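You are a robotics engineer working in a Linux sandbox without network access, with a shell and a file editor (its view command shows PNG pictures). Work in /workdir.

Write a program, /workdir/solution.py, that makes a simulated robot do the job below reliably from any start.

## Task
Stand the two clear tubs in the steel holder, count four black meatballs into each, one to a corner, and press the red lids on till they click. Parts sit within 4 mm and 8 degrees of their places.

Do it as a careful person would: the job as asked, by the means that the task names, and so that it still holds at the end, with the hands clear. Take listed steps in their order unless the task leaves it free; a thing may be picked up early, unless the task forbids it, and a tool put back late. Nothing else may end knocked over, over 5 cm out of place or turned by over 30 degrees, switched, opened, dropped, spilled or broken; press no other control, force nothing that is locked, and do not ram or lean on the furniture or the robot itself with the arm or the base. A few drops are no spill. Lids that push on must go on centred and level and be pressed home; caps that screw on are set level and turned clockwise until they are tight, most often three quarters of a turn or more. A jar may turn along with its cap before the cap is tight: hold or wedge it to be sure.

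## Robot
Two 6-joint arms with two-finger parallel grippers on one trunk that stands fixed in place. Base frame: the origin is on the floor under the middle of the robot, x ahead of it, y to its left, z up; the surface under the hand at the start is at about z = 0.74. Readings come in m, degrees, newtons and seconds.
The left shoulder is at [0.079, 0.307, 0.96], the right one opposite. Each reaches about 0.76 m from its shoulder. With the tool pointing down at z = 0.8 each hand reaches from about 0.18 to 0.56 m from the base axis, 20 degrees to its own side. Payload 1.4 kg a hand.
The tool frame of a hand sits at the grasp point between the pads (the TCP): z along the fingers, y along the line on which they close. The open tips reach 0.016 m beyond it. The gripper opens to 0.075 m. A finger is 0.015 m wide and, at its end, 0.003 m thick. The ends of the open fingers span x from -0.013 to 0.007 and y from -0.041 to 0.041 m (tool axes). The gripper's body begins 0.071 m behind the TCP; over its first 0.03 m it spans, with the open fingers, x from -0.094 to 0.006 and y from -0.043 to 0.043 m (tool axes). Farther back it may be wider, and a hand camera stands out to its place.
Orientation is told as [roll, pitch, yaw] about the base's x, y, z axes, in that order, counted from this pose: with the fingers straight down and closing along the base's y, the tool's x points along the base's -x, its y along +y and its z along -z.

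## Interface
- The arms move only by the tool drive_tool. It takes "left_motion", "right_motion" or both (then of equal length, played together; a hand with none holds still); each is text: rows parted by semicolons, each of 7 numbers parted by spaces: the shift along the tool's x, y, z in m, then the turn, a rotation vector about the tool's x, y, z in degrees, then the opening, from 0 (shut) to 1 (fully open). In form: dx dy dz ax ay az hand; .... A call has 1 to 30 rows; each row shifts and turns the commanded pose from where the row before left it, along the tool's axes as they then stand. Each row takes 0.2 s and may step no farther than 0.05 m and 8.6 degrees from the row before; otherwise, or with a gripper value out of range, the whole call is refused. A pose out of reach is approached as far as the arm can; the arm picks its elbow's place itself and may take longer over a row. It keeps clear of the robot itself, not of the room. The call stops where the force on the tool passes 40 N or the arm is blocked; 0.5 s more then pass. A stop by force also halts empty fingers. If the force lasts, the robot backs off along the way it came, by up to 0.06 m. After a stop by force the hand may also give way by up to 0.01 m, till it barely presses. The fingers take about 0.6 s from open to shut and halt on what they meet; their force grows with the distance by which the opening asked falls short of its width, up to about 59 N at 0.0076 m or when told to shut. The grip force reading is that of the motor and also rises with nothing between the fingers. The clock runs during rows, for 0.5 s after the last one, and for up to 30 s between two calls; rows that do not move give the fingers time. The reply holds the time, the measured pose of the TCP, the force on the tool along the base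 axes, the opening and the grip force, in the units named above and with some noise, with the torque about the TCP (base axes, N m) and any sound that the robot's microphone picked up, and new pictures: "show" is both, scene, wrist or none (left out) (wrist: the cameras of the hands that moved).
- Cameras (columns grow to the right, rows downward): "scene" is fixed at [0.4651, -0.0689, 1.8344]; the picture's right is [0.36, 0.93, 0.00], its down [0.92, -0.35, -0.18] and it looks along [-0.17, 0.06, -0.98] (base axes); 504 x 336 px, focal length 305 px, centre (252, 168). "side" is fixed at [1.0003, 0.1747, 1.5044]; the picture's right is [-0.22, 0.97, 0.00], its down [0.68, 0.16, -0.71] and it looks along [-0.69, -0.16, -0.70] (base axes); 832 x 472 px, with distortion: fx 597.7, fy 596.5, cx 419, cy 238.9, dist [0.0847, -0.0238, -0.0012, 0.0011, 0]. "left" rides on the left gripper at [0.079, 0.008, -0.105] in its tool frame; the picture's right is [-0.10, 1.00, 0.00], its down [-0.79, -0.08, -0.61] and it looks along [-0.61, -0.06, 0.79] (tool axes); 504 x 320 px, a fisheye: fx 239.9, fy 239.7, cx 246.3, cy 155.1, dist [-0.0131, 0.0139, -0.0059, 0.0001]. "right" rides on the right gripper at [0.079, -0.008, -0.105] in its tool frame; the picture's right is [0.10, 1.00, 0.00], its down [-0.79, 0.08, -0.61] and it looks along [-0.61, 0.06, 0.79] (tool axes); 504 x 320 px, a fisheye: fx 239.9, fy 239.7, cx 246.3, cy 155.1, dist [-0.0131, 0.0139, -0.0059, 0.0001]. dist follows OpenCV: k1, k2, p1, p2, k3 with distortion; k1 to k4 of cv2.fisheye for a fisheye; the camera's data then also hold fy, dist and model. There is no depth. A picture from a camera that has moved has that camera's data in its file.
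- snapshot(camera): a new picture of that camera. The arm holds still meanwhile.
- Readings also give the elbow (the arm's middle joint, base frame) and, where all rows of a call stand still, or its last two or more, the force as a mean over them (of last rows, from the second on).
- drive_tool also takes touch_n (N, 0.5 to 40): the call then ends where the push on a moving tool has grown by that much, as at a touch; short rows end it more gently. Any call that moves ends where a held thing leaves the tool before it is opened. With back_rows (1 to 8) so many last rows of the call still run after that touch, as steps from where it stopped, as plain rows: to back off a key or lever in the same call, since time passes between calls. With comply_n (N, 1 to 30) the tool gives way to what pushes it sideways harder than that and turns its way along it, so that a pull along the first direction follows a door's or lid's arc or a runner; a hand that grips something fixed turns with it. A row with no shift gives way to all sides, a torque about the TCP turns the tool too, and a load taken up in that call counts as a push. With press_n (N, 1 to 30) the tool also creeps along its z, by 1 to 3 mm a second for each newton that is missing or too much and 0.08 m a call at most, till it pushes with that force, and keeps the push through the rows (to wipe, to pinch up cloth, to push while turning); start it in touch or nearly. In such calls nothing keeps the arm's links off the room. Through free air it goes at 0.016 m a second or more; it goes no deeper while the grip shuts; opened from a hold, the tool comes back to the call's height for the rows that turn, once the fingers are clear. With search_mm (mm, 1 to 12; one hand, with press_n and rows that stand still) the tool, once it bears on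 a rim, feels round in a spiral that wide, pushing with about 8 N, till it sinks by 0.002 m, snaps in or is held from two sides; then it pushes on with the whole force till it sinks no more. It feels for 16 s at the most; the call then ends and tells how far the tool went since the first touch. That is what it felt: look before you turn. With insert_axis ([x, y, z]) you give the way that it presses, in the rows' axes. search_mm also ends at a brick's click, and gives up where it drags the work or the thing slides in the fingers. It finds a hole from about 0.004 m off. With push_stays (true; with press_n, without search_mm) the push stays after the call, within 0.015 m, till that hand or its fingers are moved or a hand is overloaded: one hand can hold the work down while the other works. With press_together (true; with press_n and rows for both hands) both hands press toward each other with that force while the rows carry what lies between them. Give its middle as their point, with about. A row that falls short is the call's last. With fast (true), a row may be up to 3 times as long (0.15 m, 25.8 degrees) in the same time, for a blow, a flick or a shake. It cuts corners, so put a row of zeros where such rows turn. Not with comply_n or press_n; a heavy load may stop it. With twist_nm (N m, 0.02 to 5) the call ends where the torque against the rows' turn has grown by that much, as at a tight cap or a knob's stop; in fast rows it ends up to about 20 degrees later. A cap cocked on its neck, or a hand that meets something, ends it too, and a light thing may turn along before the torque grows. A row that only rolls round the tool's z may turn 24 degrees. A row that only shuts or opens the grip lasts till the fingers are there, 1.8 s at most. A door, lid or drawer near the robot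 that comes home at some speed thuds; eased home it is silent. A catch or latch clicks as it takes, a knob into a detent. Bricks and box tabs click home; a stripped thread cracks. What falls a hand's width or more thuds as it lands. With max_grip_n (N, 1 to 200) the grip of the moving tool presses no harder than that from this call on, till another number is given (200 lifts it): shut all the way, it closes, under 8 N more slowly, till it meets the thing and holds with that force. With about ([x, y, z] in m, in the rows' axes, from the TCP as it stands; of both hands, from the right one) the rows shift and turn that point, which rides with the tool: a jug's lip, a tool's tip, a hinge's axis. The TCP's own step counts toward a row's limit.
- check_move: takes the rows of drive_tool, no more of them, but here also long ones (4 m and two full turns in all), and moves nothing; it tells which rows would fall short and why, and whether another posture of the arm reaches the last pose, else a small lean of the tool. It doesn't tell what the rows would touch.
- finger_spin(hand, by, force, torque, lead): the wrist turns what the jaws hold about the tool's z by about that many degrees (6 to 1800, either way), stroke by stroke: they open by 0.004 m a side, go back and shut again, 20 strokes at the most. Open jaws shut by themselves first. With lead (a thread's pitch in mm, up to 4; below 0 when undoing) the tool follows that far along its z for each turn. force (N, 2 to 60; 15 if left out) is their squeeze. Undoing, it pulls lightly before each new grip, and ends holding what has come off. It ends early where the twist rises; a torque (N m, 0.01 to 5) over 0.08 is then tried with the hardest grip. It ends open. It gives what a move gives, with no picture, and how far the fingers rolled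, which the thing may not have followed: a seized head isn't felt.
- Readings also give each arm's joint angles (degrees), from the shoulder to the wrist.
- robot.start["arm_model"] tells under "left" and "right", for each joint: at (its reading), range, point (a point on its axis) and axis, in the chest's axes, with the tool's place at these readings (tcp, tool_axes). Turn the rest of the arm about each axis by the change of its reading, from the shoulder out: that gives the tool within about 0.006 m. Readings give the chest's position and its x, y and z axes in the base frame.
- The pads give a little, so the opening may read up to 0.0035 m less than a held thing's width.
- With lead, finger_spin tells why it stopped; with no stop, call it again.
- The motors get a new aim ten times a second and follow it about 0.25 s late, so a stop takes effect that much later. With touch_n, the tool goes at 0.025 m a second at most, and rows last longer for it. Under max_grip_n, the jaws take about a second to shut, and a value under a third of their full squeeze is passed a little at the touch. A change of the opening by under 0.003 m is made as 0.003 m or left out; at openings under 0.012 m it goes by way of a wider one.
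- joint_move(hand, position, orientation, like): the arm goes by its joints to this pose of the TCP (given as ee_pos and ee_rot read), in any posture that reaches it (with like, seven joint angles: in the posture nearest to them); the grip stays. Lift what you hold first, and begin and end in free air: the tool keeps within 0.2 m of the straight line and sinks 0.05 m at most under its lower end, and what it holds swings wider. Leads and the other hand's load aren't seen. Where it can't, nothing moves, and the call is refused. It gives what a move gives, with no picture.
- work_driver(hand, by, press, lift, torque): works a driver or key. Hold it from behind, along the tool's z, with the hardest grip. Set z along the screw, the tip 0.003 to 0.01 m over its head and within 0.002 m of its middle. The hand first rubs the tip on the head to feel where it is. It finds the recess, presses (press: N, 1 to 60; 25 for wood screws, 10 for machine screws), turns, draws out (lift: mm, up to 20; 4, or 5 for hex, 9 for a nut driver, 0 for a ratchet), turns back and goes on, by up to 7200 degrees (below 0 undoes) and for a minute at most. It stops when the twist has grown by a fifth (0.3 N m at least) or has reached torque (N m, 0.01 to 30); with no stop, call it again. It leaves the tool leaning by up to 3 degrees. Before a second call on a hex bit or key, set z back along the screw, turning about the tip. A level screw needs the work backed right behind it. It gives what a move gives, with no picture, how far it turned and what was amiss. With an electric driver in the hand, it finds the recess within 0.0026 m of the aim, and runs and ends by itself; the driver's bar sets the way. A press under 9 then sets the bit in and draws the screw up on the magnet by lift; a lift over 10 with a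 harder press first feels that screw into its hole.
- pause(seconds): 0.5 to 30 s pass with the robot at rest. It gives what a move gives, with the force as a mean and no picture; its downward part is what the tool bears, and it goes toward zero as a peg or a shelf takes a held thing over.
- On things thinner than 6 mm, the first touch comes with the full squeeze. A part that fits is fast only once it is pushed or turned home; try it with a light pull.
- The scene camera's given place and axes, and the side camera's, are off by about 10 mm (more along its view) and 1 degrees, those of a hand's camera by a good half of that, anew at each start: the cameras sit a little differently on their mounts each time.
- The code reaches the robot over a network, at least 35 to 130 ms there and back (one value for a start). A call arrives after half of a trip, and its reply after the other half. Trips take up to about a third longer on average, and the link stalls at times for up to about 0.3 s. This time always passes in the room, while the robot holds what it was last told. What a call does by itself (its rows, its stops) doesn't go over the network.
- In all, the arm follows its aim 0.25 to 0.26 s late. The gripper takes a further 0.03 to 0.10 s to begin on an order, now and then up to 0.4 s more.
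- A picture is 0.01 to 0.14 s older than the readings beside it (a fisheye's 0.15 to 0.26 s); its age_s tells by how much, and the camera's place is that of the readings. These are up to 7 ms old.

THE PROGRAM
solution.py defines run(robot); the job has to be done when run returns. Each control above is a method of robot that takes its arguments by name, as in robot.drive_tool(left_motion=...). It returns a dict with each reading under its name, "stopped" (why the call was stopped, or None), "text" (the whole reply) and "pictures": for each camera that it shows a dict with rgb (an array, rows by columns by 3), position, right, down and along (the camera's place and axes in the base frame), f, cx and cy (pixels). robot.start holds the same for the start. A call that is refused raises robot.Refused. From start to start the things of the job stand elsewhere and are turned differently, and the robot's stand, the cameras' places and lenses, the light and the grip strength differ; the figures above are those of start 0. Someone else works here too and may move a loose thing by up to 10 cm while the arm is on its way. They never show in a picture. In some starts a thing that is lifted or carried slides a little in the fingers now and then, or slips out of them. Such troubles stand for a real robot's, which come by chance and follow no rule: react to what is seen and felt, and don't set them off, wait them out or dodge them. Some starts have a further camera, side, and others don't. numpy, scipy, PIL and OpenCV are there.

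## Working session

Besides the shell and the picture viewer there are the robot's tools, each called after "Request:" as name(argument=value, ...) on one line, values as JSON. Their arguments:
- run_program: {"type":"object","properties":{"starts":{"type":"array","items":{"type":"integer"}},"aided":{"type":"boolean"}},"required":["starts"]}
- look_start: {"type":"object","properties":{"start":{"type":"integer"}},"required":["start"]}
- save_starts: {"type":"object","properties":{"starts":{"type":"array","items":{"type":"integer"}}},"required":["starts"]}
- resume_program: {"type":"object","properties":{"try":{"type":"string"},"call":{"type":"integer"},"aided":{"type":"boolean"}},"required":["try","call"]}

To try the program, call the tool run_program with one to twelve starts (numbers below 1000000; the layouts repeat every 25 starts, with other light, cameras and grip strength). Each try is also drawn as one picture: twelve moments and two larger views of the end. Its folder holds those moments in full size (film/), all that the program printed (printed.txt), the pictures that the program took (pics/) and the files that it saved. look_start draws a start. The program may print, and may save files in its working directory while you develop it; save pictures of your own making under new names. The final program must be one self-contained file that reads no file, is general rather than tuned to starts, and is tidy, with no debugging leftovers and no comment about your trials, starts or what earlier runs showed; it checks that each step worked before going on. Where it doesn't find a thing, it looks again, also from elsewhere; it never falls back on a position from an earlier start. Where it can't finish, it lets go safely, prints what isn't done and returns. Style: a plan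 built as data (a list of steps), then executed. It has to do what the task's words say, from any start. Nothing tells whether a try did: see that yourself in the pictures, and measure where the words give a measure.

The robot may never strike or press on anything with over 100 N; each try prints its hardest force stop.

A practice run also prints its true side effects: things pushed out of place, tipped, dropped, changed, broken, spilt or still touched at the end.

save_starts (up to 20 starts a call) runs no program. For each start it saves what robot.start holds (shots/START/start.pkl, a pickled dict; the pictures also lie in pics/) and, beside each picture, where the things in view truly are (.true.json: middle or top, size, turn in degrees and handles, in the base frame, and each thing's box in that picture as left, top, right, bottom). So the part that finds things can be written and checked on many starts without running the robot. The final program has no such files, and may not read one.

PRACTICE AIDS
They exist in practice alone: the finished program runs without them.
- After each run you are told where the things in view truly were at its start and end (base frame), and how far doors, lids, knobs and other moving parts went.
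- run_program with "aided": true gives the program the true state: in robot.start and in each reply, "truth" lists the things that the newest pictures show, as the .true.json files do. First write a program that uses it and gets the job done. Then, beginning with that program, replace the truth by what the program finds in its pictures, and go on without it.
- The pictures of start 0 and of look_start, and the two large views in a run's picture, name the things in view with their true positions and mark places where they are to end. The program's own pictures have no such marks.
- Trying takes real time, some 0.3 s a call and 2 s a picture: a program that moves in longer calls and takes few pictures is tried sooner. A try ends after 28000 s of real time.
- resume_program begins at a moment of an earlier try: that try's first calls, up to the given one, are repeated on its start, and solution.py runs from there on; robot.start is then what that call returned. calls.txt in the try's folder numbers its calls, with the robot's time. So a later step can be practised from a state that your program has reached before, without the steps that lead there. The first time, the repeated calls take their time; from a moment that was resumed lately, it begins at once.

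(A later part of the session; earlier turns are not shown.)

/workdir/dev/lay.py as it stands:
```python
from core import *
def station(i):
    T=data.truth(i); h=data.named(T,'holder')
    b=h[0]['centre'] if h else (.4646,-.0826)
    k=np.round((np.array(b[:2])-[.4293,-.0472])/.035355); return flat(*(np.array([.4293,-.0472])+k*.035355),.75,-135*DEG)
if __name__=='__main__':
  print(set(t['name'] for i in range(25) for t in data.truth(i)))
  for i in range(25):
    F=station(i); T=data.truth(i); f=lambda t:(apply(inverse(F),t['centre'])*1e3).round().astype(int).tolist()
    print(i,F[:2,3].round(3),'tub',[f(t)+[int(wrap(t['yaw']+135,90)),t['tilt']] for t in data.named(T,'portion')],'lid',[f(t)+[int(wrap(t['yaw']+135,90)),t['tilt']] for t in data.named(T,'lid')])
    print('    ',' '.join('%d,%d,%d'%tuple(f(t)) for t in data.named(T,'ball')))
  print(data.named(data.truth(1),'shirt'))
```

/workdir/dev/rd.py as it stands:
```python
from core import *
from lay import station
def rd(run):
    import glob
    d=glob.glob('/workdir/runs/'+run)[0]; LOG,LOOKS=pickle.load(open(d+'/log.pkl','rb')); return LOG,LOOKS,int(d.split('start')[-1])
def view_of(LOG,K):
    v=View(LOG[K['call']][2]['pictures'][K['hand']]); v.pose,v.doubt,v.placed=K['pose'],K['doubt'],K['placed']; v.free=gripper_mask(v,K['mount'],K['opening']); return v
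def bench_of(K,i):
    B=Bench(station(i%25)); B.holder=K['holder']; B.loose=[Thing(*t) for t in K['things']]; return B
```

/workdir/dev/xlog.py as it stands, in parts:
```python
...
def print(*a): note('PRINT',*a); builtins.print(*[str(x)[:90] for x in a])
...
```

```bash
cd /workdir; sed -n 20,60p runs/025_start613/notes.txt | cut -c1-240; echo; sed -n 372,400p runs/025_start615/notes.txt | cut -c1-260; echo; grep -hE "held err" runs/02[1-6]*/notes.txt | awk '{print}' | python -c "
import sys,re
import numpy as np
E=[]
for l in sys.stdin:
    m=re.search(r'held err \[([^\]]*)\]',l); e=np.array([float(v) for v in m.group(1).split()])
    E.append((np.linalg.norm(e),l.strip()[:170]))
E.sort(reverse=True)
print(len(E))
for e in E[:25]: print(e)
"
```

```text
[13] grasp left tub [-59, -122, 0] cost 9.6 open 75 lean 35 yaw 180
[13]   route z [119.  84.] ends [70.6 34.3] least 34 mid 99 soft 112
[14]   travel 1 [-58, -130, 82] [-0.1 -0.2  0.1 -0.5  0.2  0.1]
[14] look l 0.79/130 local [-0.7 -0.2 -1.1  0.3  0.3  0.2] 
[14]   shown ['tub 1.66 err [-0.8  2.5 -1. ] yaw -0.2 tilt 0.4/0', 'tub[44, -110]', 'ball[-128, -40]', 'ball[-160, -101]', 'ball[-166, -7]']
[14] grasp left tub [-61, -120, -1] cost 8.7 open 75 lean 34 yaw 179
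[15]   glide [-0.5  0.8 -0.2  0.2  0.4 -0. ] F [-0.2  0.4 -0.1]
[15] look l 0.70/123 local [-0.7 -0.9 -0.7  0.1  0.2  0. ] 
[15]   shown ['tub 1.59 err [-1.   3.1 -1. ] yaw -0.3 tilt 0.3/0']
[17]   trim 2 True [ 0.2  0.1 -0.5 -0.1  0.2  0.2]
[18]   glide [ 0.7 -0.2 -1.3 -0.3 -0.1 -0. ] F [-0.9 -1.4  0. ]
[18]   trim 0 True [ 0.7 -0.2 -1.3 -0.3 -0.1 -0. ]
[19]   fingers 0.0 -> 65.3 9.3N
[19] look l 0.71/116 local [-0.1 -0.4 -0.1  0.2  0.2  0.2] held err [-1.1  3.2 -0.9] yaw 1.2 tilt 0.7/0 in [12.5  0.7 29. ]
[20]    >> stopped in row 8 (left hand): the held thing left the tool; the commanded pose is now the measured one ['stopped in row 8 (left hand): the held thing left the tool; the commanded pose is now the measured one']
[21] PRINT stand tub 1 in the holder: the tub slipped out
[21] ===== stand tub 1 in the holder cpu 26
[21]   route z [ 63. 266.] ends [ 46.2 133.1] least 46 mid 66 soft 111
[22]   travel 1 [-115, -593, 267] [-0.3  0.1  0.3  0.1  0.2 -0.6]
[24] stock ['tub[44, -110]1.08', 'tub[-59, -122]0.89', 'lid[163, -80]0.96', 'lid[160, 140]0.95', 'ball[-160, -101]0.97', 'ball[-166, -7]0.92', 'ball[61, 121]0.89', 'ball[-11, 164]0.89', 'ball[-3, 91]0.84', 'ball[-128, -41]0.80', 'ball[125, 
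[24]   route z [267.  96.] ends [139.   64.6] least 65 mid 73 soft 93
[26]   travel 2 [-43, -10, 97] [ 0.   0.   0.1  0.3  0.1 -0.2]
[26] look l 0.73/149 local [-1.1  2.  -0.1 -0.3  0.1  0.2] 
[26]   route z [95. 93.] ends [64.5 61.7] least 59 mid 99 soft 157
[27]   travel 1 [-25, -6, 94] [ 0.2  0.4 -0.5  0.4  0.2  0.1]
[27] look l 0.74/146 local [-1.3 -0.6 -0.4 -0.1  0.4  0.1] 
[27] see_tub False [21.7 19.6]
[27]   route z [93. 90.] ends [63.  58.7] least 42 mid 99 soft 94
[28]   travel 1 [-65, -20, 88] [-0.1 -0.4  0.5 -0.3 -0.4 -0.1]
[28] look l 0.76/163 local [-0.  -0.5 -1.4  0.1  0.5 -0.1] 
[28] see_tub False [21.7 19.6 26.3]
[28] inspect False None [] None
[28]   route z [88. 96.] ends [57.3 65. ] least 57 mid 99 soft 91
[29]   travel 1 [36, -9, 95] [ 0.2 -0.1  0.1 -0.   0.1  0.2]
[29] look l 0.74/147 local [-0.9  0.2  0.1 -0.2 -0.1  0.2] 
[29]   route z [95. 96.] ends [63.2 65. ] least 58 mid 99 soft 176
[30]   travel 1 [58, -10, 92] [ 0.1 -0.1 -0.4  0.4  0.1  0. ]
[30] look l 0.79/181 local [-0.4 -0.6  1.  -0.2  0.1 -0. ] 
[30] see_tub False [20.2 21.2]
[30]   route z [93. 82.] ends [62.6 47. ] least 45 mid 99 soft 127
[31]   travel 1 [17, -25, 83] [-0.2  0.2 -0.1 -0.1 -0.1 -0. ]

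[206] grasp right ball [8, 213, 3] cost 8.6 open 43 lean 27 yaw 180
[207]   fingers 43.0 -> 42.7 0.1N
[207]   route z [276.  67.] ends [169.1  39.2] least 39 mid 74 soft 201
[208]   travel 1 [8, 207, 67] [-0.  -0.1  0.3 -0.2  0.1  0.2]
[208] look r 0.67/62 local [-1.  -3.8  0.7  0.3 -0.2 -0.1] 
[208]   shown ['ball 1.89 err [ 2.5 -8.4 10. ]']
[208] grasp right ball [9, 203, 13] cost 5.6 open 43 lean 27 yaw 180
[209]   glide [-2.1 -0.1  3.   0.2  0.2  0. ] F [-0.1 -0.1 -1. ]
[209] look r 0.59/63 local [ 0.1 -3.7  0.3  0.2  0.  -0.1] 
[209]   shown ['ball 1.82 err [  2.6 -10.6  10. ]']
[210]   trim 1 True [-0.7 -0.6 -1.   1.1 -0.1 -0.2]
[211]   glide [-1.7 -0.6  0.1  0.3  0.2  0.1] F [2.  0.1 0. ]
[211]   trim 0 True [-1.7 -0.6  0.1  0.3  0.2  0.1]
[212]    >> stopped in row 2 (right hand): the held thing left the tool; the commanded pose is now the measured one ['stopped in row 2 (right hand): the held thing left the tool; the commanded pose is now the measured one']
[213]   fingers 0.0 -> 0.0 28.0N
[214]   fingers 43.0 -> 42.5 0.1N
[215]   glide [-1.6 -0.4  2.4  0.2  0.1  0.1] F [ 4.2 -2.4 -0.9]
[215] PRINT put ball 3 into tub 2: the fingers missed the ball
[215] ===== put ball 3 into tub 2 cpu 232
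[215] grasp right ball [9, 201, 13] cost 8.4 open 43 lean 27 yaw 180
[215]   route z [75. 77.] ends [36.2 39.1] least 36 mid 99 soft 202
[216]   travel 1 [9, 197, 79] [ 0.2 -0.5  1.3 -0.9  0.2  0. ]
[216] look r 0.70/54 local [-0.6 -1.4  0.7 -0.  -0.1 -0. ] 
[216]   shown ['ball 2.18 err [ 0.9 -1.2 -0. ]']
[216] grasp right ball [9, 223, 3] cost 3.3 open 43 lean 27 yaw -165
[216]   route z [79. 67.] ends [46.4 39.1] least 39 mid 99 soft 204
[217]   travel 1 [15, 218, 60] [ 0.2 -0.5 -0.5 -0.1 -0.2 -0.1]
[217] look r 0.68/56 local [ 2.  -1.4  1.3  0.5 -0.  -0.4] 
[217]   shown ['ball 2.17 err [ 3.5  0.7 -0. ]']

933
(np.float64(15.05489953470298), '[143] look r 0.82/80 local [-0.6 -0.5  0.5  0.3  0.4 -0.2] held err [-10.4   4.3 -10. ] in [ 2.8  0.8 16.3]')
(np.float64(14.41700384962146), '[145] look r 0.79/151 local [-0.9 -0.2 -0.1 -0.  -0.1 -0. ] held err [-9.9  7.8 -7. ] in [-1.5  0.7 14. ]')
(np.float64(14.39930553880985), '[146] look r 0.80/152 local [-0.4 -0.2 -0.2  0.1 -0.2  0. ] held err [-9.5  7.8 -7.5] in [-1.5  0.7 14. ]')
(np.float64(13.717871555019022), '[100] look r 0.73/128 local [ 3.6 -1.5 -0.7 -0.3  0.5  0.4] held err [-10.   -1.3  -9.3] in [ 0.1  1.3 17.4]')
(np.float64(11.819475453673906), '[91] look r 0.57/122 local [-0.6 -2.6  1.7 -0.2  0.1  0.3] held err [ -0.5  -1.6 -11.7] in [ 0.1  1.3 17.4]')
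(np.float64(11.050339361304703), '[105] look r 0.66/129 local [ 1.8 -0.7 -0.3 -0.4  1.2  0.4] held err [-6.9 -1.5 -8.5] in [ 0.1  1.3 17.4]')
(np.float64(10.793516572461451), '[292] look r 0.56/73 local [ 1.4  1.4  0.8  0.3  0.2 -0.1] held err [10.5  2.5  0. ] in [ 1.3 -0.5 12.6]')
(np.float64(10.662551289442879), '[93] look r 0.55/130 local [0.9 0.4 1.4 0.1 0.1 0.5] held err [ -3.5  -1.2 -10. ] in [ 0.1  1.3 17.4]')
(np.float64(10.662551289442879), '[93] look r 0.55/130 local [0.9 0.4 1.4 0.1 0.1 0.5] held err [ -3.5  -1.2 -10. ] in [ 0.1  1.3 17.4]')
(np.float64(10.52853266129711), '[97] look r 0.56/133 local [-0.1 -0.4  1.1  0.   0.1  0.3] held err [ -1.3  -1.  -10.4] in [ 0.1  1.3 17.4]')
(np.float64(9.775990998359195), '[294] look r 0.78/96 local [-1.2 -0.1 -0.8 -0.2  0.   0. ] held err [7.  5.6 3.9] in [ 1.3 -0.5 12.6]')
(np.float64(8.278888814327681), '[160] look r UNPLACED local [0. 0. 0. 0. 0. 0.] held err [1.7 3.3 7.4] in [ 0.1 -0.2 11.9]')
(np.float64(8.278888814327681), '[160] look r UNPLACED local [0. 0. 0. 0. 0. 0.] held err [1.7 3.3 7.4] in [ 0.1 -0.2 11.9]')
(np.float64(7.2034713853808015), '[163] look l 0.64/99 local [-0.1 -0.5  0.9  0.  -0.1 -0.5] held err [-1.5 -5.8  4. ] in [ 2.4  1.8 11.2]')
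(np.float64(7.2034713853808015), '[163] look l 0.64/99 local [-0.1 -0.5  0.9  0.  -0.1 -0.5] held err [-1.5 -5.8  4. ] in [ 2.4  1.8 11.2]')
(np.float64(6.509992319503917), '[166] look r 0.55/65 local [-0.8 -2.6 -1.2 -0.4 -0.3  0.4] held err [-1.3 -6.3  1. ] in [-1.4  0.5 10.5]')
(np.float64(5.6964901474504455), '[115] look r 0.55/128 local [-2.5 -0.7  1.9  0.1  0.1  0.1] held err [ 5.6  0.3 -1. ] in [-2.1  0.1 12.5]')
(np.float64(5.525395913416522), '[164] look l 0.75/136 local [-2.7 -0.3 -1.5 -0.   0.2  0.3] held err [-1.4 -5.1  1.6] in [ 2.4  1.8 11.2]')
(np.float64(5.374941860150676), '[166] look r 0.55/150 local [-0.2  0.4 -5.1 -0.2 -0.9  0.4] held err [0.4 5.2 1.3] in [ 0.1 -0.2 11.9]')
(np.float64(5.374941860150676), '[166] look r 0.55/150 local [-0.2  0.4 -5.1 -0.2 -0.9  0.4] held err [0.4 5.2 1.3] in [ 0.1 -0.2 11.9]')
(np.float64(5.0099900199501395), '[143] look r 0.77/150 local [-0.8 -2.6 -0.5 -0.1  0.3  0. ] held err [ 2.9 -1.5  3.8] in [-0.2 -1.3  7.4]')
(np.float64(4.969909455915671), '[142] look r 0.78/142 local [-1.9 -3.2 -1.1 -0.2  0.1  0.2] held err [ 3.  -0.7  3.9] in [-0.2 -1.3  7.4]')
(np.float64(4.94064773081425), '[327] look r 0.75/144 local [-0.9  0.9  0.5 -0.2 -0.1 -0.3] held err [-2.6  2.6  3.3] in [-1.  -3.1  7.9]')
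(np.float64(4.937610758251403), '[558] look r 0.74/118 local [ 1.9 -3.1  0.5 -0.1  0.1 -0.1] held err [ 4.1 -2.6  0.9] yaw 0.3 tilt 7.5/8 in [-1.8  0.1 27.8]')
(np.float64(4.8425200051213), '[183] look l 0.82/159 local [-2.3  0.1 -0.2 -0.  -0.2 -0.2] held err [ 3.  -3.4  1.7] in [ 0.6  0.1 13.3]')
```

```bash
cd /workdir; grep -E "held err" runs/02[1-6]*/notes.txt | python -c "
import sys,re
import numpy as np
E=[]
for l in sys.stdin:
    m=re.search(r'held err \[([^\]]*)\]',l); e=np.array([float(v) for v in m.group(1).split()])
    if np.linalg.norm(e)>4.5: print(l.strip()[5:190])
"
```

```text
021_start514/notes.txt:[170] look r 0.77/50 local [-0.  -0.3 -0.8  0.2  0.1 -0.2] held err [-1.5  4.5  0. ] in [-0.7  1.   9.5]
021_start518/notes.txt:[166] look r 0.55/65 local [-0.8 -2.6 -1.2 -0.4 -0.3  0.4] held err [-1.3 -6.3  1. ] in [-1.4  0.5 10.5]
022_start613/notes.txt:[163] look l 0.64/99 local [-0.1 -0.5  0.9  0.  -0.1 -0.5] held err [-1.5 -5.8  4. ] in [ 2.4  1.8 11.2]
022_start613/notes.txt:[163] look l 0.64/99 local [-0.1 -0.5  0.9  0.  -0.1 -0.5] held err [-1.5 -5.8  4. ] in [ 2.4  1.8 11.2]
022_start613/notes.txt:[164] look l 0.75/136 local [-2.7 -0.3 -1.5 -0.   0.2  0.3] held err [-1.4 -5.1  1.6] in [ 2.4  1.8 11.2]
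022_start613/notes.txt:[327] look r 0.75/144 local [-0.9  0.9  0.5 -0.2 -0.1 -0.3] held err [-2.6  2.6  3.3] in [-1.  -3.1  7.9]
022_start613/notes.txt:[558] look r 0.74/118 local [ 1.9 -3.1  0.5 -0.1  0.1 -0.1] held err [ 4.1 -2.6  0.9] yaw 0.3 tilt 7.5/8 in [-1.8  0.1 27.8]
025_start615/notes.txt:[91] look r 0.57/122 local [-0.6 -2.6  1.7 -0.2  0.1  0.3] held err [ -0.5  -1.6 -11.7] in [ 0.1  1.3 17.4]
025_start615/notes.txt:[93] look r 0.55/130 local [0.9 0.4 1.4 0.1 0.1 0.5] held err [ -3.5  -1.2 -10. ] in [ 0.1  1.3 17.4]
025_start615/notes.txt:[93] look r 0.55/130 local [0.9 0.4 1.4 0.1 0.1 0.5] held err [ -3.5  -1.2 -10. ] in [ 0.1  1.3 17.4]
025_start615/notes.txt:[97] look r 0.56/133 local [-0.1 -0.4  1.1  0.   0.1  0.3] held err [ -1.3  -1.  -10.4] in [ 0.1  1.3 17.4]
025_start615/notes.txt:[100] look r 0.73/128 local [ 3.6 -1.5 -0.7 -0.3  0.5  0.4] held err [-10.   -1.3  -9.3] in [ 0.1  1.3 17.4]
025_start615/notes.txt:[105] look r 0.66/129 local [ 1.8 -0.7 -0.3 -0.4  1.2  0.4] held err [-6.9 -1.5 -8.5] in [ 0.1  1.3 17.4]
025_start615/notes.txt:[115] look r 0.55/128 local [-2.5 -0.7  1.9  0.1  0.1  0.1] held err [ 5.6  0.3 -1. ] in [-2.1  0.1 12.5]
025_start615/notes.txt:[142] look r 0.78/142 local [-1.9 -3.2 -1.1 -0.2  0.1  0.2] held err [ 3.  -0.7  3.9] in [-0.2 -1.3  7.4]
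025_start615/notes.txt:[143] look r 0.77/150 local [-0.8 -2.6 -0.5 -0.1  0.3  0. ] held err [ 2.9 -1.5  3.8] in [-0.2 -1.3  7.4]
025_start615/notes.txt:[160] look r UNPLACED local [0. 0. 0. 0. 0. 0.] held err [1.7 3.3 7.4] in [ 0.1 -0.2 11.9]
025_start615/notes.txt:[160] look r UNPLACED local [0. 0. 0. 0. 0. 0.] held err [1.7 3.3 7.4] in [ 0.1 -0.2 11.9]
025_start615/notes.txt:[166] look r 0.55/150 local [-0.2  0.4 -5.1 -0.2 -0.9  0.4] held err [0.4 5.2 1.3] in [ 0.1 -0.2 11.9]
025_start615/notes.txt:[166] look r 0.55/150 local [-0.2  0.4 -5.1 -0.2 -0.9  0.4] held err [0.4 5.2 1.3] in [ 0.1 -0.2 11.9]
025_start615/notes.txt:[292] look r 0.56/73 local [ 1.4  1.4  0.8  0.3  0.2 -0.1] held err [10.5  2.5  0. ] in [ 1.3 -0.5 12.6]
025_start615/notes.txt:[294] look r 0.78/96 local [-1.2 -0.1 -0.8 -0.2  0.   0. ] held err [7.  5.6 3.9] in [ 1.3 -0.5 12.6]
025_start633/notes.txt:[113] look r 0.83/143 local [-0.4  0.2  0.2 -0.1 -0.2  0. ] held err [ 1.3 -2.4  3.9] in [ 0.3 -2.1  7.6]
025_start633/notes.txt:[117] look r 0.81/164 local [ 0.5  0.5  0.6 -0.1 -0.1 -0.1] held err [ 1.6 -2.4  3.8] in [ 0.3 -2.1  7.6]
026_start709/notes.txt:[143] look r 0.82/80 local [-0.6 -0.5  0.5  0.3  0.4 -0.2] held err [-10.4   4.3 -10. ] in [ 2.8  0.8 16.3]
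026_start709/notes.txt:[145] look r 0.79/151 local [-0.9 -0.2 -0.1 -0.  -0.1 -0. ] held err [-9.9  7.8 -7. ] in [-1.5  0.7 14. ]
026_start709/notes.txt:[146] look r 0.80/152 local [-0.4 -0.2 -0.2  0.1 -0.2  0. ] held err [-9.5  7.8 -7.5] in [-1.5  0.7 14. ]
026_start709/notes.txt:[183] look l 0.82/159 local [-2.3  0.1 -0.2 -0.  -0.2 -0.2] held err [ 3.  -3.4  1.7] in [ 0.6  0.1 13.3]
```

```bash
cd /workdir; grep -E "^\[(13[3-9]|14[0-9]|15[0-9])\]" runs/026_start709/notes.txt | cut -c1-250; echo; grep -E "^\[(8[4-9]|9[0-9]|10[0-9]|11[0-9])\]" runs/025_start615/notes.txt | cut -c1-220
```

```text
[133]   fingers 43.0 -> 42.6 0.0N
[133]   route z [ 91. 116. 116.  77.] ends [34.  39.2] least 34 mid 47 soft 77
[134]   travel 1 [-121, -107, 75] [-0.1  0.3 -1.   0.4  0.  -0.1]
[134] look r 0.77/86 local [-1.6 -0.5 -0.5 -0.   0.2 -0.1] 
[134]   shown ['ball[-161, -174]', 'ball 2.11 err [-1.6 -0.2 -0. ]']
[134] grasp right ball [-128, -103, 13] cost 2.9 open 43 lean 27 yaw -120
[135]   glide [-0.9  2.3  2.5 -0.1  0.2 -0.1] F [-0.7  0.1 -0.2]
[135] look r 0.83/87 local [-1.4 -0.7 -0.2  0.2  0.2 -0. ] 
[135]   shown ['ball 2.13 err [ -9.    4.8 -10. ]']
[138]   trim 3 True [ 0.8  0.5 -0.2 -0.6 -1.7 -0.2]
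[139]   glide [ 1.4  1.8 -5.9 -0.1 -0.8 -0. ] F [1.4 0.1 1. ]
[142]   trim 3 False [ 0.9  1.2 -4.9 -0.6 -1.9 -0.1]
[143]   fingers 0.0 -> 25.5 5.1N
[143] look r 0.82/80 local [-0.6 -0.5  0.5  0.3  0.4 -0.2] held err [-10.4   4.3 -10. ] in [ 2.8  0.8 16.3]
[144]   glide [-0.6  1.1  0.5  0.  -0.2  0.1] F [ 1.7 -0.4 -0.4]
[144]   route z [ 47. 107. 107.  82.] ends [18.1 16.1] least 16 mid 46 soft 51
[145]   travel 1 [71, -11, 80] [-0.1  0.  -0.6  0.4 -0.2 -0.1]
[145] look r 0.79/151 local [-0.9 -0.2 -0.1 -0.  -0.1 -0. ] held err [-9.9  7.8 -7. ] in [-1.5  0.7 14. ]
[146]   glide [ 1.2 -0.2 -0.4  0.   0.   0.1] F [-0.4 -0.6 -1.4]
[146] look r 0.80/152 local [-0.4 -0.2 -0.2  0.1 -0.2  0. ] held err [-9.5  7.8 -7.5] in [-1.5  0.7 14. ]
[148]   trim 2 True [ 0.   0.3 -0.1  0.6  0.1  1.2]
[149]   fingers 33.5 -> 33.6 0.0N
[150]   glide [ 1.4 -0.1 -1.9 -0.1 -0.4 -0. ] F [ 0.5  0.4 -0.4]
[150]   route z [79. 94. 94. 89.] ends [20.8 31.2] least 21 mid 99 soft 205
[151]   travel 1 [37, 45, 87] [ 0.1  0.1 -0.5  1.1  0.   0.1]
[151] look r 0.86/160 local [ 1.1  0.3  1.4  0.2 -0.1  0.1] 
[151] inspect True err [ 0.5  0.  -0.6] yaw 0.0 tilt 0.0/0 [[-15.6, 16.1], [16.7, -14.1]] [[16, -13, 15], [-16, 16, 15]]
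[151] ===== put ball 3 into tub 2 cpu 68
[151] grasp left ball [-161, -174, 3] cost 4.3 open 43 lean 0 yaw -105
[151]   route z [ 89. 273.] ends [ 31.7 168. ] least 32 mid 91 soft 207
[152]   travel 1 [407, 179, 276] [ 0.1  0.1  0.6 -0.3  0.3 -0.6]
[152]   route z [271. 188.] ends [145.5 132.3] least 132 mid 149 soft 145
[153]   travel 1 [18, -64, 189] [ 0.1  0.2 -0.1  0.3  0.2  0.3]
[154]   fingers 30.0 -> 30.2 0.0N
[155]   fingers 75.0 -> 74.8 0.0N
[155] mount True
[155] look l 0.83/133 local [ 0.  -0.  -0.1  0.   0.  -0. ] 
[155]   route z [189. 161.] ends [131.4 103.5] least 103 mid 99 soft 170
[156]   travel 1 [-21, -50, 158] [ 0.1 -0.4 -0.1 -0.1 -0.   0. ]
[156] look l 0.84/140 local [-0.4 -0.7 -0.1 -0.1 -0.1 -0.1] 
[156]   route z [157. 136.] ends [99.3 79.2] least 79 mid 99 soft 166
[157]   travel 1 [2, -18, 139] [ 0.1  0.1  0.3 -0.1 -0.1 -0.1]
[157] look l 0.79/147 local [-0.6 -0.3 -0.5 -0.1 -0.5  0.1] 
[157] grasp left ball [-161, -174, 3] cost 0.8 open 43 lean 0 yaw 105
[158]   fingers 43.0 -> 42.6 0.1N
[158]   route z [137.  69.] ends [79.8 41. ] least 41 mid 54 soft 70
[159]   travel 1 [-162, -174, 69] [-0.1  0.1 -0.1  0.3 -0.2 -0.2]
[159] look l 0.87/70 local [-0.4  1.   0.5  0.2 -0.   0.2] 
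[159]   shown ['ball 2.14 err [-0.6 -1.  -0. ]']
[159] grasp left ball [-160, -174, 3] cost 0.1 open 43 lean 0 yaw 105

[84]   trim 1 True [-0.1 -0.4 -0.8  0.2  0.3 -0.2]
[85]   glide [-1.3  1.4 -6.1  0.2  0.4  0.2] F [ 2.4 -1.8  2.9]
[88]   trim 3 False [-1.4  1.3 -5.6  0.3  0.4  0.2]
[89]   fingers 0.0 -> 25.9 7.7N
[89] look r 0.65/56 local [ 0.3  0.6  1.3 -0.1 -0.4 -0.2] held err [-0.5 -3.1  0. ] in [ 0.1  1.3 17.4]
[90]   glide [ 0.6  0.3  3.2  0.  -0.3 -0.3] F [ 0.3  0.3 -0.5]
[90]   route z [ 55. 107. 107.  82.] ends [24.7 15.7] least 16 mid 37 soft 112
[91]   travel 1 [-61, -9, 78] [-0.1 -0.3 -0.5  0.9  0.4 -0. ]
[91] look r 0.57/122 local [-0.6 -2.6  1.7 -0.2  0.1  0.3] held err [ -0.5  -1.6 -11.7] in [ 0.1  1.3 17.4]
[92]   glide [ 2.4  0.4  6.1  0.1 -0.3 -0.2] F [-1.1 -0.5 -0.7]
[93] look r 0.55/130 local [0.9 0.4 1.4 0.1 0.1 0.5] held err [ -3.5  -1.2 -10. ] in [ 0.1  1.3 17.4]
[93] look r 0.55/130 local [0.9 0.4 1.4 0.1 0.1 0.5] held err [ -3.5  -1.2 -10. ] in [ 0.1  1.3 17.4]
[95]   trim 2 False [-5.   0.4  4.   1.3  1.8  0.3]
[96]   glide [ 0.7 -0.2 -3.3 -0.  -0.3  0. ] F [-2.7 -0.   1.5]
[97]   glide [-1.7 -0.3  5.1  0.5  0.5  0.1] F [-2.3  1.   0.5]
[97] look r 0.56/133 local [-0.1 -0.4  1.1  0.   0.1  0.3] held err [ -1.3  -1.  -10.4] in [ 0.1  1.3 17.4]
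[99]   trim 2 True [ 0.3 -0.2  0.8  0.2 -0.3 -0.1]
[100] look r 0.73/128 local [ 3.6 -1.5 -0.7 -0.3  0.5  0.4] held err [-10.   -1.3  -9.3] in [ 0.1  1.3 17.4]
[104]   trim 4 True [-0.3 -0.1  0.5 -0.7  0.5 -0.8]
[105] look r 0.66/129 local [ 1.8 -0.7 -0.3 -0.4  1.2  0.4] held err [-6.9 -1.5 -8.5] in [ 0.1  1.3 17.4]
[106]   trim 1 True [ 0.6 -0.1  1.6 -0.5 -1.2  0.3]
[107]   fingers 33.9 -> 33.6 0.1N
[108]   glide [ 1.7 -0.3 -3.  -0.1 -0.5  0. ] F [0.8 0.7 0.1]
[108]   route z [ 79. 105.  80.] ends [20.6 22.4] least 21 mid 99 soft 114
[109]   travel 1 [-66, 65, 77] [-0.1 -0.  -0.4  0.2 -0.1 -0.1]
[109] look r 0.67/190 local [-0.5 -2.4  0.1  0.2 -0.3 -0.4] 
[109] inspect True err [ 2.   1.2 -0.6] yaw 0.0 tilt 0.0/0 [[-12.6, 16.5], [19.1, -14.0], [-10.4, -13.3]] [[15, -15, 15], [-18, 15, 15], [-14, -13, 15]]
[109] ===== put ball 4 into tub 1 cpu 72
[109] grasp right ball [16, 108, 14] cost 0.9 open 43 lean 10 yaw 149
[110]   fingers 43.0 -> 42.7 0.1N
[110]   route z [78. 85. 85. 80.] ends [19.5 40.5] least 20 mid 99 soft 112
[111]   travel 1 [13, 109, 77] [-0.1 -0.4  0.1  0.9 -0.1  0. ]
[111] look r 0.71/100 local [-1.8 -0.5 -1.8 -0.4  0.2 -0.1] 
[111]   shown ['ball[-66, 217]', 'ball[-34, 101]', 'ball[69, 107]', 'ball 1.57 err [ -6.7 -10.2  -0. ]']
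[111] grasp right ball [9, 98, 14] cost 3.1 open 43 lean 19 yaw 180
[111]   route z [75. 84. 79.] ends [37.2 38.9] least 37 mid 99 soft 186
[112]   travel 1 [8, 93, 77] [-0.  -0.2 -0.2  0.4  0.1  0.1]
[112] look r 0.68/121 local [-3.5 -3.1  0.9  0.5  0.2  0.1] 
[112]   shown ['ball[-34, 103]', 'ball[69, 109]', 'ball 2.13 err [ 2.4 -0.5 -0. ]']
[112] grasp right ball [18, 107, 14] cost 1.4 open 43 lean 19 yaw 180
[113]   glide [0.2 1.2 0.5 0.1 0.  0.1] F [ 1.2 -0.8 -0.4]
[113] look r 0.58/131 local [ 1.  -1.4 -0.6  0.1 -0.2 -0.1] 
[113]   shown ['ball 2.13 err [ 4.9  2.8 -0. ]']
[113]   trim 0 True [ 1.  -0.4  0.4  0.5  0.4  0.5]
[114]   glide [-0.1  0.3  0.6  0.2  0.1  0.1] F [-1.  -0.7  0.5]
[114]   trim 0 True [-0.1  0.3  0.6  0.2  0.1  0.1]
[115]   fingers 0.0 -> 28.6 4.6N
[115] look r 0.55/128 local [-2.5 -0.7  1.9  0.1  0.1  0.1] held err [ 5.6  0.3 -1. ] in [-2.1  0.1 12.5]
[116]   glide [-0.9  1.2  1.2 -0.   0.4 -0.2] F [ 1.5 -0.  -0.8]
[116]   route z [ 58. 107. 107.  82.] ends [27.7 20.3] least 20 mid 51 soft 142
[117]   travel 1 [-25, 18, 77] [-0.  -0.6  0.1 -0.4 -0.2 -0.1]
[117] look r 0.79/150 local [-0.2 -6.3  0.2 -0.   0.3  0.3] held err [ 0.3  1.  -1.7] in [-2.1  0.1 12.5]
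[118]   glide [-3.   0.6  0.4 -0.   0.9 -0.2] F [-3.3 -0.1  1.1]
[118] look r 0.78/157 local [-0.2 -5.7 -1.7 -0.3  0.2  0.3] held err [-0.4  1.  -1.5] in [-2.1  0.1 12.5]
[119]   trim 1 True [-0.1  0.5 -0.3  0.   0.6  0.2]
```

```bash
cd /workdir/dev; cat show.py; python show.py 026_start709 134,135,143,145 1.6; cat > /tmp/a.py <<'E'
import sys; sys.path.insert(0,'/workdir/dev')
from rd import *
np.set_printoptions(precision=1,suppress=True,linewidth=220)
LOG,LOOKS,i=rd('026_start709')
for c in range(131,152):
    n,k,r=LOG[c]
    if r.get('truth'): print(c,[(t['centre'],t.get('tilt')) for t in r['truth'] if 'ball' in t['name']],r['right_ee_pos'])
E
python /tmp/a.py
```

```text
import sys,pickle,numpy as np,cv2
run=sys.argv[1]; calls=sys.argv[2].split(','); sc=float(sys.argv[3]) if len(sys.argv)>3 else 1.5
crop=eval(sys.argv[4]) if len(sys.argv)>4 else None
LOG,LOOKS=pickle.load(open(f'/workdir/runs/{run}/log.pkl','rb'))
ims=[]
for c in calls:
    for n,p in LOG[int(c)][2].get('pictures',{}).items():
        im=np.array(p['rgb'])[:,:,::-1]
        im=cv2.resize(im,(504,320)) if im.shape[0]!=320 else im
        if crop: im=im[crop[1]:crop[3],crop[0]:crop[2]]
        im=cv2.resize(im,None,fx=sc,fy=sc,interpolation=cv2.INTER_CUBIC); cv2.putText(im,c,(5,20),0,.7,(0,255,0),2); ims.append(im)
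w=max(1,min(len(ims),int(1550/ims[0].shape[1])))
while len(ims)%w: ims.append(ims[0]*0)
cv2.imwrite('/tmp/show.png',np.vstack([np.hstack(ims[i:i+w]) for i in range(0,len(ims),w)]))
131 [([0.42, 0.188, 0.753], 91), ([0.579, 0.038, 0.753], 139), ([0.446, 0.115, 0.763], 0), ([0.468, 0.003, 0.773], 0), ([0.424, -0.087, 0.773], 0), ([0.445, -0.019, 0.773], 0), ([0.468, -0.04, 0.773], 0), ([0.49, -0.019, 0.773], 0)] [0.419, -0.0892, 0.8271]
132 [([0.42, 0.188, 0.753], 91), ([0.579, 0.038, 0.753], 139), ([0.446, 0.115, 0.763], 0), ([0.468, 0.003, 0.773], 0), ([0.424, -0.087, 0.773], 0), ([0.445, -0.019, 0.773], 0), ([0.468, -0.04, 0.773], 0), ([0.49, -0.019, 0.773], 0)] [0.437, -0.0966, 0.8423]
133 [([0.42, 0.188, 0.753], 91), ([0.579, 0.038, 0.753], 139), ([0.446, 0.115, 0.763], 0), ([0.468, 0.003, 0.773], 0), ([0.424, -0.087, 0.773], 0), ([0.445, -0.019, 0.773], 0), ([0.468, -0.04, 0.773], 0), ([0.49, -0.019, 0.773], 0)] [0.4371, -0.0966, 0.8425]
134 [([0.42, 0.188, 0.753], 91), ([0.579, 0.038, 0.753], 139), ([0.446, 0.115, 0.763], 0), ([0.468, 0.003, 0.773], 0), ([0.424, -0.087, 0.773], 0), ([0.445, -0.019, 0.773], 0), ([0.468, -0.04, 0.773], 0), ([0.49, -0.019, 0.773], 0)] [0.438, 0.1137, 0.8227]
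135 [([0.42, 0.188, 0.753], 91), ([0.579, 0.038, 0.753], 139), ([0.446, 0.115, 0.763], 0), ([0.468, 0.003, 0.773], 0), ([0.424, -0.087, 0.773], 0), ([0.445, -0.019, 0.773], 0), ([0.468, -0.04, 0.773], 0), ([0.49, -0.019, 0.773], 0)] [0.4409, 0.1141, 0.7967]
136 [([0.42, 0.188, 0.753], 91), ([0.579, 0.038, 0.753], 139), ([0.446, 0.115, 0.763], 0), ([0.468, 0.003, 0.773], 0), ([0.424, -0.087, 0.773], 0), ([0.445, -0.019, 0.773], 0), ([0.468, -0.04, 0.773], 0), ([0.49, -0.019, 0.773], 0)] [0.4502, 0.1134, 0.788]
137 [([0.42, 0.188, 0.753], 91), ([0.579, 0.038, 0.753], 139), ([0.446, 0.115, 0.763], 0), ([0.468, 0.003, 0.773], 0), ([0.424, -0.087, 0.773], 0), ([0.445, -0.019, 0.773], 0), ([0.468, -0.04, 0.773], 0), ([0.49, -0.019, 0.773], 0)] [0.4539, 0.1151, 0.7895]
138 [([0.42, 0.188, 0.753], 91), ([0.579, 0.038, 0.753], 139), ([0.446, 0.115, 0.763], 0), ([0.468, 0.003, 0.773], 0), ([0.424, -0.087, 0.773], 0), ([0.445, -0.019, 0.773], 0), ([0.468, -0.04, 0.773], 0), ([0.49, -0.019, 0.773], 0)] [0.4534, 0.1148, 0.7895]
139 [([0.42, 0.188, 0.753], 91), ([0.579, 0.038, 0.753], 139), ([0.446, 0.115, 0.763], 0), ([0.468, 0.003, 0.773], 0), ([0.424, -0.087, 0.773], 0), ([0.445, -0.019, 0.773], 0), ([0.468, -0.04, 0.773], 0), ([0.49, -0.019, 0.773], 0)] [0.4527, 0.1162, 0.7691]
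140 [([0.42, 0.188, 0.753], 91), ([0.579, 0.038, 0.753], 139), ([0.446, 0.115, 0.763], 0), ([0.468, 0.003, 0.773], 0), ([0.424, -0.087, 0.773], 0), ([0.445, -0.019, 0.773], 0), ([0.468, -0.04, 0.773], 0), ([0.49, -0.019, 0.773], 0)] [0.4525, 0.1166, 0.7691]
141 [([0.42, 0.188, 0.753], 91), ([0.579, 0.038, 0.753], 139), ([0.446, 0.115, 0.763], 0), ([0.468, 0.003, 0.773], 0), ([0.424, -0.087, 0.773], 0), ([0.445, -0.019, 0.773], 0), ([0.468, -0.04, 0.773], 0), ([0.49, -0.019, 0.773], 0)] [0.4521, 0.117, 0.769]
142 [([0.42, 0.188, 0.753], 91), ([0.579, 0.038, 0.753], 139), ([0.446, 0.115, 0.763], 0), ([0.468, 0.003, 0.773], 0), ([0.424, -0.087, 0.773], 0), ([0.445, -0.019, 0.773], 0), ([0.468, -0.04, 0.773], 0), ([0.49, -0.019, 0.773], 0)] [0.4523, 0.1165, 0.7687]
143 [([0.42, 0.188, 0.753], 91), ([0.579, 0.038, 0.753], 139), ([0.446, 0.116, 0.763], 1), ([0.468, 0.003, 0.773], 0), ([0.424, -0.087, 0.773], 0), ([0.445, -0.019, 0.773], 0), ([0.468, -0.04, 0.773], 0), ([0.49, -0.019, 0.773], 0)] [0.4526, 0.1163, 0.7688]
144 [([0.42, 0.188, 0.753], 91), ([0.579, 0.038, 0.753], 139), ([0.445, 0.113, 0.791], 3), ([0.468, 0.003, 0.773], 0), ([0.424, -0.087, 0.773], 0), ([0.445, -0.019, 0.773], 0), ([0.468, -0.04, 0.773], 0), ([0.49, -0.019, 0.773], 0)] [0.4513, 0.1141, 0.7969]
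145 [([0.42, 0.188, 0.753], 91), ([0.579, 0.038, 0.753], 139), ([0.367, -0.09, 0.826], 2), ([0.468, 0.003, 0.773], 0), ([0.424, -0.087, 0.773], 0), ([0.445, -0.019, 0.773], 0), ([0.468, -0.04, 0.773], 0), ([0.49, -0.019, 0.773], 0)] [0.3734, -0.0901, 0.8287]
146 [([0.42, 0.188, 0.753], 91), ([0.579, 0.038, 0.753], 139), ([0.368, -0.088, 0.808], 2), ([0.468, 0.003, 0.773], 0), ([0.424, -0.087, 0.773], 0), ([0.445, -0.019, 0.773], 0), ([0.468, -0.04, 0.773], 0), ([0.49, -0.019, 0.773], 0)] [0.3733, -0.0876, 0.8103]
147 [([0.42, 0.188, 0.753], 91), ([0.579, 0.038, 0.753], 139), ([0.365, -0.09, 0.807], 3), ([0.468, 0.003, 0.773], 0), ([0.424, -0.087, 0.773], 0), ([0.445, -0.019, 0.773], 0), ([0.468, -0.04, 0.773], 0), ([0.49, -0.019, 0.773], 0)] [0.3712, -0.0896, 0.8097]
148 [([0.42, 0.188, 0.753], 91), ([0.579, 0.038, 0.753], 139), ([0.366, -0.089, 0.807], 3), ([0.468, 0.003, 0.773], 0), ([0.424, -0.087, 0.773], 0), ([0.445, -0.019, 0.773], 0), ([0.468, -0.04, 0.773], 0), ([0.49, -0.019, 0.773], 0)] [0.3717, -0.0886, 0.8098]
149 [([0.42, 0.188, 0.753], 91), ([0.579, 0.038, 0.753], 139), ([0.381, -0.089, 0.773], 92), ([0.468, 0.003, 0.773], 0), ([0.424, -0.087, 0.773], 0), ([0.445, -0.019, 0.773], 0), ([0.468, -0.04, 0.773], 0), ([0.49, -0.019, 0.773], 0)] [0.3716, -0.0886, 0.8099]
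150 [([0.42, 0.188, 0.753], 91), ([0.579, 0.038, 0.753], 139), ([0.381, -0.089, 0.773], 92), ([0.468, 0.003, 0.773], 0), ([0.424, -0.087, 0.773], 0), ([0.445, -0.019, 0.773], 0), ([0.468, -0.04, 0.773], 0), ([0.49, -0.019, 0.773], 0)] [0.3721, -0.0877, 0.8267]
151 [([0.42, 0.188, 0.753], 91), ([0.579, 0.038, 0.753], 139), ([0.381, -0.089, 0.773], 92), ([0.468, 0.003, 0.773], 0), ([0.424, -0.087, 0.773], 0), ([0.445, -0.019, 0.773], 0), ([0.468, -0.04, 0.773], 0), ([0.49, -0.019, 0.773], 0)] [0.4369, -0.107, 0.8408]
```

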